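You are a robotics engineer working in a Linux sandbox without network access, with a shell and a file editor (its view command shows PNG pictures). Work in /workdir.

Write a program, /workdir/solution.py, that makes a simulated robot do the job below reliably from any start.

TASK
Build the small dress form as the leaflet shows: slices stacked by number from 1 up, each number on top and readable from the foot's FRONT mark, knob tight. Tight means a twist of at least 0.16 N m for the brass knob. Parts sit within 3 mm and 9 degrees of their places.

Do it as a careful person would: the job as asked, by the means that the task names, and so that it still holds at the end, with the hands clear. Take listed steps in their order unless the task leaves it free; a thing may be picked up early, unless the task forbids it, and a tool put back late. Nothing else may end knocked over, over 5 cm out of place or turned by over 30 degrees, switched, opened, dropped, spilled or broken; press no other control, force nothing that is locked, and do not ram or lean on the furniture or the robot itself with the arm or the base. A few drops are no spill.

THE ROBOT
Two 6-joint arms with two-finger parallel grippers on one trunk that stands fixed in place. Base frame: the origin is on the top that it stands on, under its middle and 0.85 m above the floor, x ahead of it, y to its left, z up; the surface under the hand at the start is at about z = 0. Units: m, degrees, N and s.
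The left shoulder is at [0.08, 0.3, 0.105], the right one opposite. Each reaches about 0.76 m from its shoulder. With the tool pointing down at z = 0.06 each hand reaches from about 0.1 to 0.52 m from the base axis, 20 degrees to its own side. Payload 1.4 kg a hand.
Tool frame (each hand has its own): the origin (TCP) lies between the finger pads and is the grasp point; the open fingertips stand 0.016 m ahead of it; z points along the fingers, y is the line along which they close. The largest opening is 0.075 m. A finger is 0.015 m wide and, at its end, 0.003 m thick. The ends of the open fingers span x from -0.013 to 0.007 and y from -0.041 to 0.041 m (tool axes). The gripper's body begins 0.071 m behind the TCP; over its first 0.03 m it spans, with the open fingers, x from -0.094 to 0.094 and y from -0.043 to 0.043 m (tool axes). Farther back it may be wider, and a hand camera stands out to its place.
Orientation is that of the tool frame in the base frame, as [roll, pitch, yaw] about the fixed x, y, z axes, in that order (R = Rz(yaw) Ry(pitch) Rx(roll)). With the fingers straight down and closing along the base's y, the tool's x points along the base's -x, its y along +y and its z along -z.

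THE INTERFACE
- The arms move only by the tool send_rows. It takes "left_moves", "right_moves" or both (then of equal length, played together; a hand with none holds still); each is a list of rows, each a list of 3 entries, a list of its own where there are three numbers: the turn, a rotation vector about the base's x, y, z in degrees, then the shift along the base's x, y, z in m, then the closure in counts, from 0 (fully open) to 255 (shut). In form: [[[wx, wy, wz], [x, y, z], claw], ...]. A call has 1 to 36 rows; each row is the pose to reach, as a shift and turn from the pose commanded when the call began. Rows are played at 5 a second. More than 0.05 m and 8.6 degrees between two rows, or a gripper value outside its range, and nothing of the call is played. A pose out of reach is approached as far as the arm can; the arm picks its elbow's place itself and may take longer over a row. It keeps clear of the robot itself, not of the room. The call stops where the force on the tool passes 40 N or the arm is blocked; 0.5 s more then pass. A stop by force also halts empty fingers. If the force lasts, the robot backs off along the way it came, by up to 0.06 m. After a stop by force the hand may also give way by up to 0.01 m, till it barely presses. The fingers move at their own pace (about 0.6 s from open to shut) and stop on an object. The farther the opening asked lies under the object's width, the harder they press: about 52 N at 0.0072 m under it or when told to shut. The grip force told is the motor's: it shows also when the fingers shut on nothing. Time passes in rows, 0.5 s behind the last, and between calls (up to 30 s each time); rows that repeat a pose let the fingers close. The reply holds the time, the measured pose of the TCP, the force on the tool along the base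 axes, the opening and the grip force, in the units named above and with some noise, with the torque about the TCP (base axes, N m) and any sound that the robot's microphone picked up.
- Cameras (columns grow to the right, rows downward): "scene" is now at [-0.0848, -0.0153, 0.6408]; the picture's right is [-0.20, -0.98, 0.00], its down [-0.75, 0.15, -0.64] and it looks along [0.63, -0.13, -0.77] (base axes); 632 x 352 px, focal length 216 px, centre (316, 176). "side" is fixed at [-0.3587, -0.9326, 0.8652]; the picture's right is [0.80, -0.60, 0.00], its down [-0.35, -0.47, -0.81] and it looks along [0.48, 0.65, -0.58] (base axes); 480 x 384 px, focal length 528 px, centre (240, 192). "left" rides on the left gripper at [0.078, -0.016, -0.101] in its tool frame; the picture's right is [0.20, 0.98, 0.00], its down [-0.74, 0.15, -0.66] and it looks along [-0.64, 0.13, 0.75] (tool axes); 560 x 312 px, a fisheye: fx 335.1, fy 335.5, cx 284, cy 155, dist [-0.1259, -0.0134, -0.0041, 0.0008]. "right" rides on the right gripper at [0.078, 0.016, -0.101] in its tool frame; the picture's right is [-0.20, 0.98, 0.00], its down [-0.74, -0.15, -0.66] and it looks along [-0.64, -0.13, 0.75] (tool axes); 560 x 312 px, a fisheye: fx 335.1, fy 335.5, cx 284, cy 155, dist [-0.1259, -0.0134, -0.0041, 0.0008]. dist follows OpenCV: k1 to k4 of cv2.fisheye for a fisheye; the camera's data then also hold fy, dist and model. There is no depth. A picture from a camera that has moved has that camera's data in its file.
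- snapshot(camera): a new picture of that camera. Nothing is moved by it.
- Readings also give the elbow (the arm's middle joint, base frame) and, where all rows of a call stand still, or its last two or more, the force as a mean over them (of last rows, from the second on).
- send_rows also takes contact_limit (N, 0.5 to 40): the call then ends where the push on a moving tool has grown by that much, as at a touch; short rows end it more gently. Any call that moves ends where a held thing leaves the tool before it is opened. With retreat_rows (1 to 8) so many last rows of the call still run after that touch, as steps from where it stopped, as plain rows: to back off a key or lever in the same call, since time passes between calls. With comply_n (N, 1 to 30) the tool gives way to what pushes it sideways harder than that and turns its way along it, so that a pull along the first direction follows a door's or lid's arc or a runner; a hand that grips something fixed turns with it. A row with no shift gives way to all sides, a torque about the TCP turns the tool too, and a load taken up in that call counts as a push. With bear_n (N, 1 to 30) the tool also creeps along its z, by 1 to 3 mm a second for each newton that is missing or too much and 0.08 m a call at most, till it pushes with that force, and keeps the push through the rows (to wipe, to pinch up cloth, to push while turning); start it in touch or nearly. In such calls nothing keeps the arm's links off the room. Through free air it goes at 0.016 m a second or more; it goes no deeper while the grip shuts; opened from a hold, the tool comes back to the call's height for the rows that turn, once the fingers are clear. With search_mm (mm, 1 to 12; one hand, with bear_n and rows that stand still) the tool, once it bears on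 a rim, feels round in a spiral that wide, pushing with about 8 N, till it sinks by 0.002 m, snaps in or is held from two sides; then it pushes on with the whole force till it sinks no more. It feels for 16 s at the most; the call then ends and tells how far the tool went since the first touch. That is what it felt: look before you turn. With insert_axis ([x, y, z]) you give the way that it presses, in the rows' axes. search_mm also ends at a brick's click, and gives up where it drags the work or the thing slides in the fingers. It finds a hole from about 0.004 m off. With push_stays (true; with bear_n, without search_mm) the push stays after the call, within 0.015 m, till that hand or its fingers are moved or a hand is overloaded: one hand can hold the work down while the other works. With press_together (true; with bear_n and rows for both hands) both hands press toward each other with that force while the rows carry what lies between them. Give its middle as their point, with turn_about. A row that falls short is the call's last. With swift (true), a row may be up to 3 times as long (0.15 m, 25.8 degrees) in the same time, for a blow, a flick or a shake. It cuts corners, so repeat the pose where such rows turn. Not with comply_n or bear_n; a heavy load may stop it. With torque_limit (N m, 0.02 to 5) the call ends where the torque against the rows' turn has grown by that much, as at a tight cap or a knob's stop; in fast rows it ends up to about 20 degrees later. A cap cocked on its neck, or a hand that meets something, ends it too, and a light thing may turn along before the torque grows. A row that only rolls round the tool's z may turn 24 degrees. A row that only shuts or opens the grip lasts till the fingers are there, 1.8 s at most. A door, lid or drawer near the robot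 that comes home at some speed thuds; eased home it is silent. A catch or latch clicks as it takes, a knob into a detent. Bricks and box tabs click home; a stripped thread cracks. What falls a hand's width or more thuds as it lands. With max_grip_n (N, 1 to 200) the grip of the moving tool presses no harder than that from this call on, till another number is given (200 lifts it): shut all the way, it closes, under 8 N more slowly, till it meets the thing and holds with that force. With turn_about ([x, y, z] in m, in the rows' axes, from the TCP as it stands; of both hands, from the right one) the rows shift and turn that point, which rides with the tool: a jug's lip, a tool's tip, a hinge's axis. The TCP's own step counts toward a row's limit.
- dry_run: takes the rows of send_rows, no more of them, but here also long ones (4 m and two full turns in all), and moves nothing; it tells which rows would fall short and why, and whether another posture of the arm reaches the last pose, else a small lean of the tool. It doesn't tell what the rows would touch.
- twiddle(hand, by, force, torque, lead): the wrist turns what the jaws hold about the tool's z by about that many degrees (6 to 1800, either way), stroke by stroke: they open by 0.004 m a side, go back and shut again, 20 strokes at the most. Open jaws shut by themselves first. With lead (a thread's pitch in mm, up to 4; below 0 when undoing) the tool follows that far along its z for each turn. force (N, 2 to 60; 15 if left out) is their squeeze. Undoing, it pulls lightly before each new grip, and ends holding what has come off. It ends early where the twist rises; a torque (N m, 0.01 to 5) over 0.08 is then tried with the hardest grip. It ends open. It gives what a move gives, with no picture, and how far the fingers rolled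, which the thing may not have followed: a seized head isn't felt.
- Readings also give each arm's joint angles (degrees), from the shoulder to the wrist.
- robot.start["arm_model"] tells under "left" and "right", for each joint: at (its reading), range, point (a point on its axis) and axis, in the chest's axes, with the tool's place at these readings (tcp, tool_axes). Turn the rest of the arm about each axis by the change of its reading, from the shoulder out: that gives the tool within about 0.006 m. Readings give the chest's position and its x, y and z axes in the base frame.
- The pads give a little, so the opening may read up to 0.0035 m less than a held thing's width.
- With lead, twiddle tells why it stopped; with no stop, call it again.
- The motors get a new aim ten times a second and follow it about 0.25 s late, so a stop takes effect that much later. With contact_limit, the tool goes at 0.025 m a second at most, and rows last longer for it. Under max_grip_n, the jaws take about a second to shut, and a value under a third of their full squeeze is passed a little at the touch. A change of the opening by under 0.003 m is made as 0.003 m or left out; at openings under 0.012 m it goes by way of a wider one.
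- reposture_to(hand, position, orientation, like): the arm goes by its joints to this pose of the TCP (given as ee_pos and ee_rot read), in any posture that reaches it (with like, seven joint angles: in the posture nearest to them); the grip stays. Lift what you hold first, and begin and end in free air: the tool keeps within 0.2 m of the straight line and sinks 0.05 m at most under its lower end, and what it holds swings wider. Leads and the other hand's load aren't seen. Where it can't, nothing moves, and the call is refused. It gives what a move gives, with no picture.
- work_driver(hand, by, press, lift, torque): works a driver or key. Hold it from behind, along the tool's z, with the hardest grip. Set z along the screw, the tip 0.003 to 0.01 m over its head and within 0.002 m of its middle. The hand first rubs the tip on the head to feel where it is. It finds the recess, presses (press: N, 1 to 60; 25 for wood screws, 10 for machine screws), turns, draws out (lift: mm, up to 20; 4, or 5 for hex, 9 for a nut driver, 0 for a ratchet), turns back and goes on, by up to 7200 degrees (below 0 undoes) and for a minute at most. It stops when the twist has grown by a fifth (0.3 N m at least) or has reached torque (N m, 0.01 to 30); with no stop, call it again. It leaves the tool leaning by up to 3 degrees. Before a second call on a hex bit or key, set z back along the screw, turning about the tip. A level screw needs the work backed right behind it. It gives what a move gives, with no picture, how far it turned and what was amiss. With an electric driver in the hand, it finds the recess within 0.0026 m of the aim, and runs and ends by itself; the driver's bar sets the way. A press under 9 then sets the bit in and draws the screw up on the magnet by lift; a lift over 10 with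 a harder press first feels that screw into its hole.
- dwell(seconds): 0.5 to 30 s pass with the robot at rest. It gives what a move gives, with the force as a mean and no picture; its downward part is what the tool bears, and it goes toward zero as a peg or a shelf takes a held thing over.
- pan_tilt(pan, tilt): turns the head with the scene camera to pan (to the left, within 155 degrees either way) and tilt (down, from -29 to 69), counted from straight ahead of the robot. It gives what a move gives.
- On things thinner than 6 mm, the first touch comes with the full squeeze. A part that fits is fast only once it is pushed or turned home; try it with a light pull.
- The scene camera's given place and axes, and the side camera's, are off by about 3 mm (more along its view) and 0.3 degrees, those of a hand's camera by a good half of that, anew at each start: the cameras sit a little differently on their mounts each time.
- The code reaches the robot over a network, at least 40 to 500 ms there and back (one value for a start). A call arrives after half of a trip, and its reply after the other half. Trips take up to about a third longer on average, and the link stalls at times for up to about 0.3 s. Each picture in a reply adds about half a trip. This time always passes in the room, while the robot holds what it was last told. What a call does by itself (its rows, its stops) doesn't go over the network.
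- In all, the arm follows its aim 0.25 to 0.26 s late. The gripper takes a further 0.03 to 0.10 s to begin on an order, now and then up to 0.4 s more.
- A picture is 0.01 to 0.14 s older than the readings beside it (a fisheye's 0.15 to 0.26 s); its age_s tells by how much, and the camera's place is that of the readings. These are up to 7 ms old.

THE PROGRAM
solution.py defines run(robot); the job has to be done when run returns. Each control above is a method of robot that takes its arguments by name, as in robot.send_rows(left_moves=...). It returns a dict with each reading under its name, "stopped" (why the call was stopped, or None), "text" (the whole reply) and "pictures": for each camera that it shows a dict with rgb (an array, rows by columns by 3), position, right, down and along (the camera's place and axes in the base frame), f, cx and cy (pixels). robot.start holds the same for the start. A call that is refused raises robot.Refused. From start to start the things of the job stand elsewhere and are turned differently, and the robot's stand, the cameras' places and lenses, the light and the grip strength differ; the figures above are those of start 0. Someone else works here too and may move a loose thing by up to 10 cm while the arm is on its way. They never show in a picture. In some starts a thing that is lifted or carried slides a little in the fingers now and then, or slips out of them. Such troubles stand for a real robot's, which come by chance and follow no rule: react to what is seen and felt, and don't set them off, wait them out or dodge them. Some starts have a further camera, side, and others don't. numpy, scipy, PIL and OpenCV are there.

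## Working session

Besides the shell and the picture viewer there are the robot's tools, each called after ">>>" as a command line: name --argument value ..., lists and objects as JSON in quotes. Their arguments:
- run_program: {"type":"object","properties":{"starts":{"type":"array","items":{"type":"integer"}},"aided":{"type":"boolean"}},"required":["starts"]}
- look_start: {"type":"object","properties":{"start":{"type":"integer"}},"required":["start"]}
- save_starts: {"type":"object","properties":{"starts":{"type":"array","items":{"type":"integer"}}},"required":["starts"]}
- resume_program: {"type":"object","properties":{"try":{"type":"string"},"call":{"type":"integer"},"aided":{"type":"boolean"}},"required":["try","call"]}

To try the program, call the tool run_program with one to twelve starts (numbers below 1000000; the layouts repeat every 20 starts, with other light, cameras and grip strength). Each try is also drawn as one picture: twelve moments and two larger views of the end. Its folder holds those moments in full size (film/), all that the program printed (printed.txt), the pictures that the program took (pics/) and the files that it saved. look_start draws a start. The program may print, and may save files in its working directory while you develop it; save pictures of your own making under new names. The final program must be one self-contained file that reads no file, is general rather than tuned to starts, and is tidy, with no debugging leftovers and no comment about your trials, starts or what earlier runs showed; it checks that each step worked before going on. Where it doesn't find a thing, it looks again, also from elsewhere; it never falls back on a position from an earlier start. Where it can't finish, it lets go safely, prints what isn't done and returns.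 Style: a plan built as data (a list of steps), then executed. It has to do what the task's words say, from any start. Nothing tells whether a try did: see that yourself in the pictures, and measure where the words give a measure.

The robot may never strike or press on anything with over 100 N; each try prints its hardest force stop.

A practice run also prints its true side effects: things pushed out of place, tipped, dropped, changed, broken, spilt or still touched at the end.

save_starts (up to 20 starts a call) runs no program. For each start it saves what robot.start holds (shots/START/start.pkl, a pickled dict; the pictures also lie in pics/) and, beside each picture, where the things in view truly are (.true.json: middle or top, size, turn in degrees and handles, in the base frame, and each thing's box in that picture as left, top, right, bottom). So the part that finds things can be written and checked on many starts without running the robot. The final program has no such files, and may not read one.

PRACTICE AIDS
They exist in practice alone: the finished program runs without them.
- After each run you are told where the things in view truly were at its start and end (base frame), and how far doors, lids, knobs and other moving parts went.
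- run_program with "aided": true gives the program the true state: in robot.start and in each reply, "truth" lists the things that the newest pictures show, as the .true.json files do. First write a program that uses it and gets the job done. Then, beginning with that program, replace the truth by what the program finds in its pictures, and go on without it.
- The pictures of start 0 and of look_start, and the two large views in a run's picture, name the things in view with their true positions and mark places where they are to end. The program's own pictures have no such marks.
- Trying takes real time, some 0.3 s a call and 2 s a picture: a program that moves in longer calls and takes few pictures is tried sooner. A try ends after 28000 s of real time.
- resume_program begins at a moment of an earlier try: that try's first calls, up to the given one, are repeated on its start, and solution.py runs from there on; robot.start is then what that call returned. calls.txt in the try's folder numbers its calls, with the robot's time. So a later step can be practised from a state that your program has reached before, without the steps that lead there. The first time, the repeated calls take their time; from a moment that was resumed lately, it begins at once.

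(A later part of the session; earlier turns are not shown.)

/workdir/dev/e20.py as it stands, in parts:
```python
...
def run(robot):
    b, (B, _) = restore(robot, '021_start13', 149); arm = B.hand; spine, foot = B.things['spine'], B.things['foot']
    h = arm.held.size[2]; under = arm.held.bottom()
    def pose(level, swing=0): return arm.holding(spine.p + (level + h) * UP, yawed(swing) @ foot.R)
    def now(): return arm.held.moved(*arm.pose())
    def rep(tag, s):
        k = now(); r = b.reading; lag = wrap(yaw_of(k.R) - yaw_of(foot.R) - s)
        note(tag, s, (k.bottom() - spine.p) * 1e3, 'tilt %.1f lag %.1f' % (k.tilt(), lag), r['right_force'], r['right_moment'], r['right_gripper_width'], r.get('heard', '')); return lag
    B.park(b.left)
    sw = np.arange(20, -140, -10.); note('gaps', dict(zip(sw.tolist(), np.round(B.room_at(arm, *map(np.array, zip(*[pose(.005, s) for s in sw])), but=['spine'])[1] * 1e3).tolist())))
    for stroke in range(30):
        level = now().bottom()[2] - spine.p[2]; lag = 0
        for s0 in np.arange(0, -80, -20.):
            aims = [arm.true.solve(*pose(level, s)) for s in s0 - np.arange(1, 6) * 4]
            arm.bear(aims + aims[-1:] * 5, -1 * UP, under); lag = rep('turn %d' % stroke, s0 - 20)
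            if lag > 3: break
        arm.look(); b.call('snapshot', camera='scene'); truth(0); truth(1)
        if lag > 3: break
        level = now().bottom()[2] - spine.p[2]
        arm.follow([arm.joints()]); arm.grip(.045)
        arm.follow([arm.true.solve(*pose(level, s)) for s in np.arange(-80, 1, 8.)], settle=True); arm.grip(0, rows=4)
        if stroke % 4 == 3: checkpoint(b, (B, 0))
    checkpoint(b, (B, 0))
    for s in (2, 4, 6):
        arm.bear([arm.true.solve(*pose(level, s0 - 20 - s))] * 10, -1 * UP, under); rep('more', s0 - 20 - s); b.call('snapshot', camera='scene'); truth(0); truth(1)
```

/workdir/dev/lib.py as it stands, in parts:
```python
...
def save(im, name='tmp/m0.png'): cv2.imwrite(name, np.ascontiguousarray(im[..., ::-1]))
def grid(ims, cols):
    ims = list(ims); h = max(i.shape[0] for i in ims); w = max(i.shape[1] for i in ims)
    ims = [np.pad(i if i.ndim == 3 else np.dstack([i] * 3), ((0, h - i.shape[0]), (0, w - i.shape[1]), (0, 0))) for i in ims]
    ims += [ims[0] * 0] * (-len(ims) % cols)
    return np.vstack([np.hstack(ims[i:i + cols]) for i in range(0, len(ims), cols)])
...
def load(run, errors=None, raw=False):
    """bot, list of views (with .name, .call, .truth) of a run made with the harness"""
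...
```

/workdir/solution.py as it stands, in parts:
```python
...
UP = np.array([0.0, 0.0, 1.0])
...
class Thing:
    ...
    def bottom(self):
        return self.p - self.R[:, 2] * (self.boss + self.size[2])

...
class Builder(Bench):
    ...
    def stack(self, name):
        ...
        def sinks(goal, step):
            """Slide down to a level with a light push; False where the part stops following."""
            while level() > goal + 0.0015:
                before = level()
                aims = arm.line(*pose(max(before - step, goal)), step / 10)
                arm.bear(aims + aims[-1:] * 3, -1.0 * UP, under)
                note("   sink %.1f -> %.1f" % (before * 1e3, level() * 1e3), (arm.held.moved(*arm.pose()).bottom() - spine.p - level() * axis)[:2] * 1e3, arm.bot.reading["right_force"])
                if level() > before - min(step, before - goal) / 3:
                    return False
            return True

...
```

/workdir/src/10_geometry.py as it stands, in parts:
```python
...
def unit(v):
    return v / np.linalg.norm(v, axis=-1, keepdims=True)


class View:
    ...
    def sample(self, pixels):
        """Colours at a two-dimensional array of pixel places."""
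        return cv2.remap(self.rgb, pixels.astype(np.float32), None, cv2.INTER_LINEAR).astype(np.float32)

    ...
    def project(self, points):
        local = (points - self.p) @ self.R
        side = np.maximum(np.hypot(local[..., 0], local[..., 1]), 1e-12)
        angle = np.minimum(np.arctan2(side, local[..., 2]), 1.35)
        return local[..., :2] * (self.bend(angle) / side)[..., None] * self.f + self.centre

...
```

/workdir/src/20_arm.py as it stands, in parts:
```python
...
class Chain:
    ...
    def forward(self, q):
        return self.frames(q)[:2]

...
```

>>> resume_program --try "021_start13" --call 149 --aided true

```text
start 13: the program ran to its end; ended at 742 s after 155 calls; force stops 0; side effects: none; picture: runs/022_start13/film.png
truly, at the start (base frame, m): dress form foot middle [0.274, -0.029, 0.018], turned -84.0 degrees; square spine middle [0.39, -0.427, 0.142], turned -90.0 degrees; thick column middle [0.364, -0.231, 0.023], turned 23.0 degrees; oval hem plate middle [0.305, -0.347, 0.013], turned -90.0 degrees; plywood slice middle [0.305, 0.289, 0.014], turned -90.0 degrees; plywood slice middle [0.222, -0.414, 0.014], turned -90.0 degrees; plywood slice middle [0.388, 0.38, 0.014], turned -90.0 degrees; plywood slice middle [0.222, 0.187, 0.014], turned -90.0 degrees; plywood slice middle [0.222, -0.317, 0.014], turned -90.0 degrees; plywood slice middle [0.222, 0.276, 0.014], turned -90.0 degrees; plywood slice middle [0.305, 0.389, 0.014], turned -90.0 degrees; plywood slice middle [0.305, 0.185, 0.014], turned -90.0 degrees; plywood slice middle [0.222, -0.225, 0.014], turned -90.0 degrees; plywood slice middle [0.388, 0.189, 0.014], turned -90.0 degrees; plywood slice middle [0.305, -0.234, 0.014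], turned -90.0 degrees; plywood slice middle [0.222, 0.374, 0.014], turned -90.0 degrees
truly, at the end (base frame, m): dress form foot middle [0.274, -0.029, 0.018], turned -84.0 degrees; square spine middle [0.274, -0.029, 0.142], turned 3.0 degrees; thick column middle [0.364, -0.231, 0.023], turned 23.0 degrees; oval hem plate middle [0.305, -0.347, 0.013], turned -90.0 degrees; plywood slice middle [0.305, 0.289, 0.014], turned -90.0 degrees; plywood slice middle [0.222, -0.415, 0.014], turned -90.0 degrees; plywood slice middle [0.388, 0.38, 0.014], turned -90.0 degrees; plywood slice middle [0.222, 0.187, 0.014], turned -90.0 degrees; plywood slice middle [0.222, -0.318, 0.014], turned -90.0 degrees; plywood slice middle [0.222, 0.276, 0.014], turned -90.0 degrees; plywood slice middle [0.305, 0.389, 0.014], turned -90.0 degrees; plywood slice middle [0.305, 0.185, 0.014], turned -90.0 degrees; plywood slice middle [0.222, -0.225, 0.014], turned -90.0 degrees; plywood slice middle [0.388, 0.189, 0.014], turned -90.0 degrees; plywood slice middle [0.305, -0.234, 0.014], turned -90.0 degrees; plywood slice middle [0.222, 0.374, 0.014], turned -90.0 degrees
  r = _umath_linalg.det(a, signature=signature)
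```

```bash
cd /workdir; head -12 runs/022_start13/out.txt; echo; grep -- "-80.0 " runs/022_start13/out.txt; echo; tail -24 runs/022_start13/out.txt
```

```text
#150 gaps {20.0: -1000.0, 10.0: -1000.0, 0.0: 82.0, -10.0: 81.0, -20.0: 78.0, -30.0: 76.0, -40.0: 75.0, -50.0: 75.0, -60.0: 76.0, -70.0: 78.0, -80.0: 70.0, -90.0: 60.0, -100.0: -1000.0, -110.0: -1000.0, -120.0: -1000.0, -130.0: -1000.0}
#151 turn 0 -20.0 [-0.29 -1.58  7.31] tilt 0.1 lag 0.2 [0.4, 0.2, 1.1] [-0.1, 0.04, 0.07] 0.0291 
#152 turn 0 -40.0 [-1.5   0.09  7.14] tilt 0.4 lag 0.4 [1.5, 1.0, 2.0] [-0.11, 0.07, 0.04] 0.0291 
#153 turn 0 -60.0 [-2.36  0.62  6.95] tilt 0.2 lag 0.8 [0.4, -0.9, -1.3] [-0.05, 0.07, 0.02] 0.0291 
#154 turn 0 -80.0 [-1.64  1.07  6.72] tilt 0.5 lag 1.1 [-0.4, -1.9, -1.9] [-0.02, 0.03, 0.03] 0.0291 
   truth  dress form foot [0.274, -0.029, 0.018] -84.0 0
   truth  square spine [0.274, -0.029, 0.142] 3.0 0
#162 turn 1 -20.0 [ 1.    1.88 11.17] tilt 0.2 lag 0.5 [-0.1, -0.3, 0.4] [0.07, -0.08, 0.05] 0.0279 
#163 turn 1 -40.0 [-0.16  0.92 11.27] tilt 0.3 lag 0.6 [1.0, 0.5, -0.5] [-0.09, -0.02, 0.05] 0.0279 
#164 turn 1 -60.0 [-1.25  1.04 11.27] tilt 0.2 lag 0.6 [-0.3, -0.5, -0.1] [-0.03, -0.01, 0.05] 0.0279 
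#165 turn 1 -80.0 [-0.22  1.95 10.7 ] tilt 0.3 lag 0.9 [0.4, 0.3, 0.7] [-0.04, 0.02, 0.04] 0.0279 
   truth  dress form foot [0.274, -0.029, 0.018] -84.0 0

#154 turn 0 -80.0 [-1.64  1.07  6.72] tilt 0.5 lag 1.1 [-0.4, -1.9, -1.9] [-0.02, 0.03, 0.03] 0.0291 
#165 turn 1 -80.0 [-0.22  1.95 10.7 ] tilt 0.3 lag 0.9 [0.4, 0.3, 0.7] [-0.04, 0.02, 0.04] 0.0279 
#176 turn 2 -80.0 [-0.77  1.37 15.36] tilt 0.4 lag 0.6 [0.5, 1.1, -0.9] [-0.02, 0.01, 0.03] 0.0281 
#187 turn 3 -80.0 [-0.48 -0.07 22.14] tilt 0.1 lag 0.3 [-0.3, -1.3, -1.6] [0.01, -0.03, 0.03] 0.0 
#198 turn 4 -80.0 [ 0.01  0.82 26.32] tilt 0.2 lag 0.2 [0.3, -0.8, -1.0] [-0.01, 0.0, 0.01] 0.0 
#209 turn 5 -80.0 [ 0.57  1.3  29.69] tilt 0.1 lag 0.1 [0.6, -0.2, -1.2] [-0.03, -0.02, -0.02] 0.0 
#220 turn 6 -80.0 [ 0.62  0.39 34.16] tilt 0.3 lag -0.1 [0.6, 0.6, -0.1] [0.0, 0.03, -0.01] 0.0 
#231 turn 7 -80.0 [ 0.55  1.22 37.47] tilt 0.1 lag 0.2 [1.0, 0.1, 0.0] [-0.04, 0.01, 0.0] 0.0 
#242 turn 8 -80.0 [ 1.87 -0.42 42.26] tilt 0.2 lag -0.2 [-0.8, -0.8, -1.7] [-0.02, -0.02, 0.01] 0.0 
#253 turn 9 -80.0 [ 0.85  1.24 46.65] tilt 0.1 lag 0.0 [-0.2, -0.6, -2.5] [0.01, 0.0, 0.03] 0.0 
#264 turn 10 -80.0 [-0.16  1.26 51.03] tilt 0.1 lag 0.1 [-0.3, -2.9, -4.1] [0.02, 0.0, -0.03] 0.0 
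#275 turn 11 -80.0 [ 1.01  1.15 56.67] tilt 0.2 lag 0.1 [-0.2, 0.1, -0.1] [0.01, 0.0, 0.02] 0.0 
#286 turn 12 -80.0 [ 0.54  1.88 66.43] tilt 0.6 lag 0.1 [0.6, 1.3, 2.4] [-0.04, 0.0, 0.04] 0.0 
#297 turn 13 -80.0 [ 0.68  1.81 79.18] tilt 0.4 lag -0.0 [0.4, -0.5, -0.3] [0.02, 0.01, 0.01] 0.0 

         ~^^^^^^^
  File "solution.py", line 1441, in run
    arm.bear(aims + aims[-1:] * 5, -1 * UP, under); lag = rep('turn %d' % stroke, s0 - 20)
    ~~~~~~~~^^^^^^^^^^^^^^^^^^^^^^^^^^^^^^^^^^^^^^
  File "solution.py", line 338, in bear
    self.play(aims, [self.effort(q, force, at, torque) + extra for q, extra in zip(aims, rocking(sizes))])
    ~~~~~~~~~^^^^^^^^^^^^^^^^^^^^^^^^^^^^^^^^^^^^^^^^^^^^^^^^^^^^^^^^^^^^^^^^^^^^^^^^^^^^^^^^^^^^^^^^^^^^^
  File "solution.py", line 301, in play
    if not self.send(commands):
           ~~~~~~~~~^^^^^^^^^^
  File "solution.py", line 282, in send
    count = int(max(np.linalg.norm(p1 - p0) / 0.045, np.degrees(np.linalg.norm(rotvec(R1 @ R0.T))) / 8)) + 1
                                                                               ~~~~~~^^^^^^^^^^^
  File "solution.py", line 27, in rotvec
    return Rotation.from_matrix(matrix).as_rotvec()
           ~~~~~~~~~~~~~~~~~~~~^^^^^^^^
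  File "scipy/spatial/transform/_rotation.pyx", line 1159, in scipy.spatial.transform._rotation.Rotation.from_matrix
    u, s, vh = gufunc(a, signature=signature)
               ~~~~~~^^^^^^^^^^^^^^^^^^^^^^^^
    raise LinAlgError("SVD did not converge")
numpy.linalg.LinAlgError: SVD did not converge
```

```bash
cd /workdir; python - <<'E'
s=open('dev/e20.py').read()
s=s.replace("        level = now().bottom()[2] - spine.p[2]; lag = 0\n","        level = .005; lag = 0; arm.load = 0\n").replace("        level = now().bottom()[2] - spine.p[2]\n","")
s=s.replace("-1 * UP, under","0 * UP, under").replace("range(30)","range(26)")
open('dev/e20.py','w').write(s)
E
cat src/*.py dev/harness.py dev/e20.py > solution.py
```

```text
(no output)
```

>>> resume_program --try "021_start13" --call 149 --aided true

```text
start 13: the program ran to its end; ended at 1050 s after 288 calls; force stops 0; side effects: df knob is still touched; picture: runs/023_start13/film.png
truly, at the start (base frame, m): dress form foot middle [0.274, -0.029, 0.018], turned -84.0 degrees; square spine middle [0.39, -0.427, 0.142], turned -90.0 degrees; thick column middle [0.364, -0.231, 0.023], turned 23.0 degrees; oval hem plate middle [0.305, -0.347, 0.013], turned -90.0 degrees; plywood slice middle [0.305, 0.289, 0.014], turned -90.0 degrees; plywood slice middle [0.222, -0.414, 0.014], turned -90.0 degrees; plywood slice middle [0.388, 0.38, 0.014], turned -90.0 degrees; plywood slice middle [0.222, 0.187, 0.014], turned -90.0 degrees; plywood slice middle [0.222, -0.317, 0.014], turned -90.0 degrees; plywood slice middle [0.222, 0.276, 0.014], turned -90.0 degrees; plywood slice middle [0.305, 0.389, 0.014], turned -90.0 degrees; plywood slice middle [0.305, 0.185, 0.014], turned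 -90.0 degrees; plywood slice middle [0.222, -0.225, 0.014], turned -90.0 degrees; plywood slice middle [0.388, 0.189, 0.014], turned -90.0 degrees; plywood slice middle [0.305, -0.234, 0.014], turned -90.0 degrees; plywood slice middle [0.222, 0.374, 0.014], turned -90.0 degrees
truly, at the end (base frame, m): dress form foot middle [0.274, -0.029, 0.018], turned -84.0 degrees; square spine middle [0.274, -0.029, 0.142], turned 5.0 degrees; thick column middle [0.364, -0.231, 0.023], turned 23.0 degrees; oval hem plate middle [0.305, -0.347, 0.013], turned -90.0 degrees; plywood slice middle [0.305, 0.289, 0.014], turned -90.0 degrees; plywood slice middle [0.222, -0.415, 0.014], turned -90.0 degrees; plywood slice middle [0.388, 0.38, 0.014], turned -90.0 degrees; plywood slice middle [0.222, 0.187, 0.014], turned -90.0 degrees; plywood slice middle [0.222, -0.318, 0.014], turned -90.0 degrees; plywood slice middle [0.222, 0.276, 0.014], turned -90.0 degrees; plywood slice middle [0.305, 0.389, 0.014], turned -90.0 degrees; plywood slice middle [0.305, 0.185, 0.014], turned -90.0 degrees; plywood slice middle [0.222, -0.225, 0.014], turned -90.0 degrees; plywood slice middle [0.388, 0.189, 0.014], turned -90.0 degrees; plywood slice middle [0.305, -0.234, 0.014], turned -90.0 degrees; plywood slice middle [0.222, 0.374, 0.014], turned -90.0 degrees
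```

```bash
cd /workdir; grep -- "-80.0 \[" runs/023_start13/out.txt; echo; tail -24 runs/023_start13/out.txt
```

```text
#154 turn 0 -80.0 [-0.9   0.83  6.43] tilt 0.3 lag 0.9 [0.3, -1.5, -0.8] [0.01, 0.05, 0.03] 0.0291 
#165 turn 1 -80.0 [-1.13  3.09  3.8 ] tilt 0.6 lag 1.1 [-0.3, -0.6, 0.1] [0.05, 0.01, 0.06] 0.0282 
#176 turn 2 -80.0 [-1.9   2.26  4.6 ] tilt 0.5 lag 0.9 [-1.1, -1.6, -0.3] [0.03, 0.04, 0.05] 0.0284 
#187 turn 3 -80.0 [-0.04  1.37  6.52] tilt 0.4 lag 1.0 [0.0, 0.0, 1.3] [-0.05, 0.07, 0.05] 0.0287 
#198 turn 4 -80.0 [-0.21  2.67  6.26] tilt 0.3 lag 0.9 [-0.5, 1.0, 1.9] [0.0, 0.02, 0.02] 0.0289 
#209 turn 5 -80.0 [-1.2   2.23  4.7 ] tilt 0.6 lag 0.9 [0.2, -0.5, 0.0] [0.06, -0.03, 0.04] 0.0286 
#220 turn 6 -80.0 [-0.88  1.19  5.55] tilt 0.5 lag 1.0 [0.2, -0.9, -0.5] [0.0, 0.09, 0.05] 0.0281 
#231 turn 7 -80.0 [-0.27  1.05  7.09] tilt 0.5 lag 0.8 [-0.7, 0.2, 0.1] [0.01, 0.0, 0.04] 0.0287 
#242 turn 8 -80.0 [-1.4   1.61  5.52] tilt 0.7 lag 1.2 [0.2, -0.9, 0.5] [-0.03, 0.06, 0.08] 0.0287 
#253 turn 9 -80.0 [-1.36  2.09  6.15] tilt 0.4 lag 1.1 [-0.2, 0.4, 1.6] [-0.02, 0.07, 0.05] 0.0279 
#264 turn 10 -80.0 [-1.    1.41  6.32] tilt 0.6 lag 1.0 [0.0, -0.1, -0.3] [0.01, 0.04, 0.05] 0.0284 
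#275 turn 11 -80.0 [-0.88  1.77  4.18] tilt 0.8 lag 1.1 [-0.1, 0.4, 0.0] [0.04, 0.12, 0.02] 0.0289 
#286 turn 12 -80.0 [-0.49  1.97  5.73] tilt 0.5 lag 1.1 [-0.1, -0.6, 1.5] [-0.03, 0.08, 0.04] 0.0286 
#297 turn 13 -80.0 [-1.74  0.9   4.77] tilt 0.7 lag 1.1 [-0.7, -0.3, 0.1] [0.01, 0.0, 0.05] 0.0282 
#308 turn 14 -80.0 [-1.02  0.88  5.15] tilt 0.4 lag 0.8 [-0.4, -1.3, 0.2] [0.02, 0.03, 0.07] 0.0284 
#319 turn 15 -80.0 [-0.6   1.25  5.73] tilt 0.6 lag 0.9 [-0.2, 1.2, -0.3] [-0.01, 0.07, 0.05] 0.0291 
#330 turn 16 -80.0 [-0.64  1.69  6.67] tilt 0.9 lag 1.1 [0.1, -1.4, 0.0] [0.05, 0.03, 0.07] 0.0279 
#341 turn 17 -80.0 [-1.52  1.02  4.8 ] tilt 0.6 lag 1.1 [0.2, -1.5, 0.1] [0.02, 0.04, 0.09] 0.0282 
#352 turn 18 -80.0 [-1.34  0.7   4.69] tilt 0.5 lag 1.0 [-0.5, 0.4, 0.3] [0.0, 0.05, 0.06] 0.0287 
#363 turn 19 -80.0 [-0.69  0.87  5.58] tilt 0.8 lag 1.0 [0.0, -0.8, 0.2] [0.05, 0.02, 0.04] 0.0287 
#374 turn 20 -80.0 [-0.21  0.55  4.67] tilt 0.6 lag 0.9 [0.3, -0.4, 0.4] [0.03, 0.03, 0.03] 0.0284 
#385 turn 21 -80.0 [-0.91  0.52  6.09] tilt 0.6 lag 1.0 [0.4, -0.6, 0.3] [-0.06, 0.07, 0.04] 0.0277 
#396 turn 22 -80.0 [-1.48  0.67  4.42] tilt 0.6 lag 1.1 [0.4, -0.9, -0.4] [0.02, -0.02, 0.04] 0.0289 
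#407 turn 23 -80.0 [-0.62  0.99  5.04] tilt 0.9 lag 0.8 [0.0, -0.7, -0.1] [0.03, 0.03, 0.05] 0.0286 
#418 turn 24 -80.0 [-0.98  0.33  5.91] tilt 0.8 lag 1.1 [-0.2, -0.3, 0.4] [-0.02, 0.02, 0.07] 0.0279 
#429 turn 25 -80.0 [-1.39  0.15  5.19] tilt 0.7 lag 1.0 [-0.6, -0.1, -0.2] [0.02, 0.06, 0.02] 0.0284 

    try: f(robot)
         ~^^^^^^^
  File "solution.py", line 1450, in run
    arm.bear([arm.true.solve(*pose(level, s0 - 20 - s))] * 10, 0 * UP, under); rep('more', s0 - 20 - s); b.call('snapshot', camera='scene'); truth(0); truth(1)
    ~~~~~~~~^^^^^^^^^^^^^^^^^^^^^^^^^^^^^^^^^^^^^^^^^^^^^^^^^^^^^^^^^^^^^^^^^
  File "solution.py", line 338, in bear
    self.play(aims, [self.effort(q, force, at, torque) + extra for q, extra in zip(aims, rocking(sizes))])
    ~~~~~~~~~^^^^^^^^^^^^^^^^^^^^^^^^^^^^^^^^^^^^^^^^^^^^^^^^^^^^^^^^^^^^^^^^^^^^^^^^^^^^^^^^^^^^^^^^^^^^^
  File "solution.py", line 301, in play
    if not self.send(commands):
           ~~~~~~~~~^^^^^^^^^^
  File "solution.py", line 289, in send
    reply = self.bot.call("send_rows", **{self.name + "_moves": moves}, **options)
  File "solution.py", line 1364, in _logged
    r = _call(self, control, **kw); COUNT[0] += 1
  File "solution.py", line 375, in call
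    reply = getattr(self.robot, control)(**arguments)
           ~~~~~~~~~~~~^^
Refused: row 11 steps farther than a row can; nothing moved
```

```bash
cd /workdir; cat > dev/t35.py <<'E'
from lib import *
run=sys.argv[1]; b,V=load(run); ims=[]
for v in V[int(sys.argv[2])::int(sys.argv[3])]:
    p,R=getattr(b,v.name).true.forward(v.joints); c=p+R@[-.0045,0,.004]
    across=unit(np.cross(c-v.p,UP)); u,z=np.meshgrid(np.arange(-.018,.018,.00015),np.arange(.006,-.046,-.00015))
    im=v.sample(v.project(c+u[...,None]*across+z[...,None]*UP)).astype(np.uint8).copy(); cv2.putText(im,str(v.call),(4,14),0,.5,(255,0,0)); ims.append(im)
save(grid(ims,7))
E
python dev/t35.py runs/023_start13 0 2
```

```text
(no output)
```

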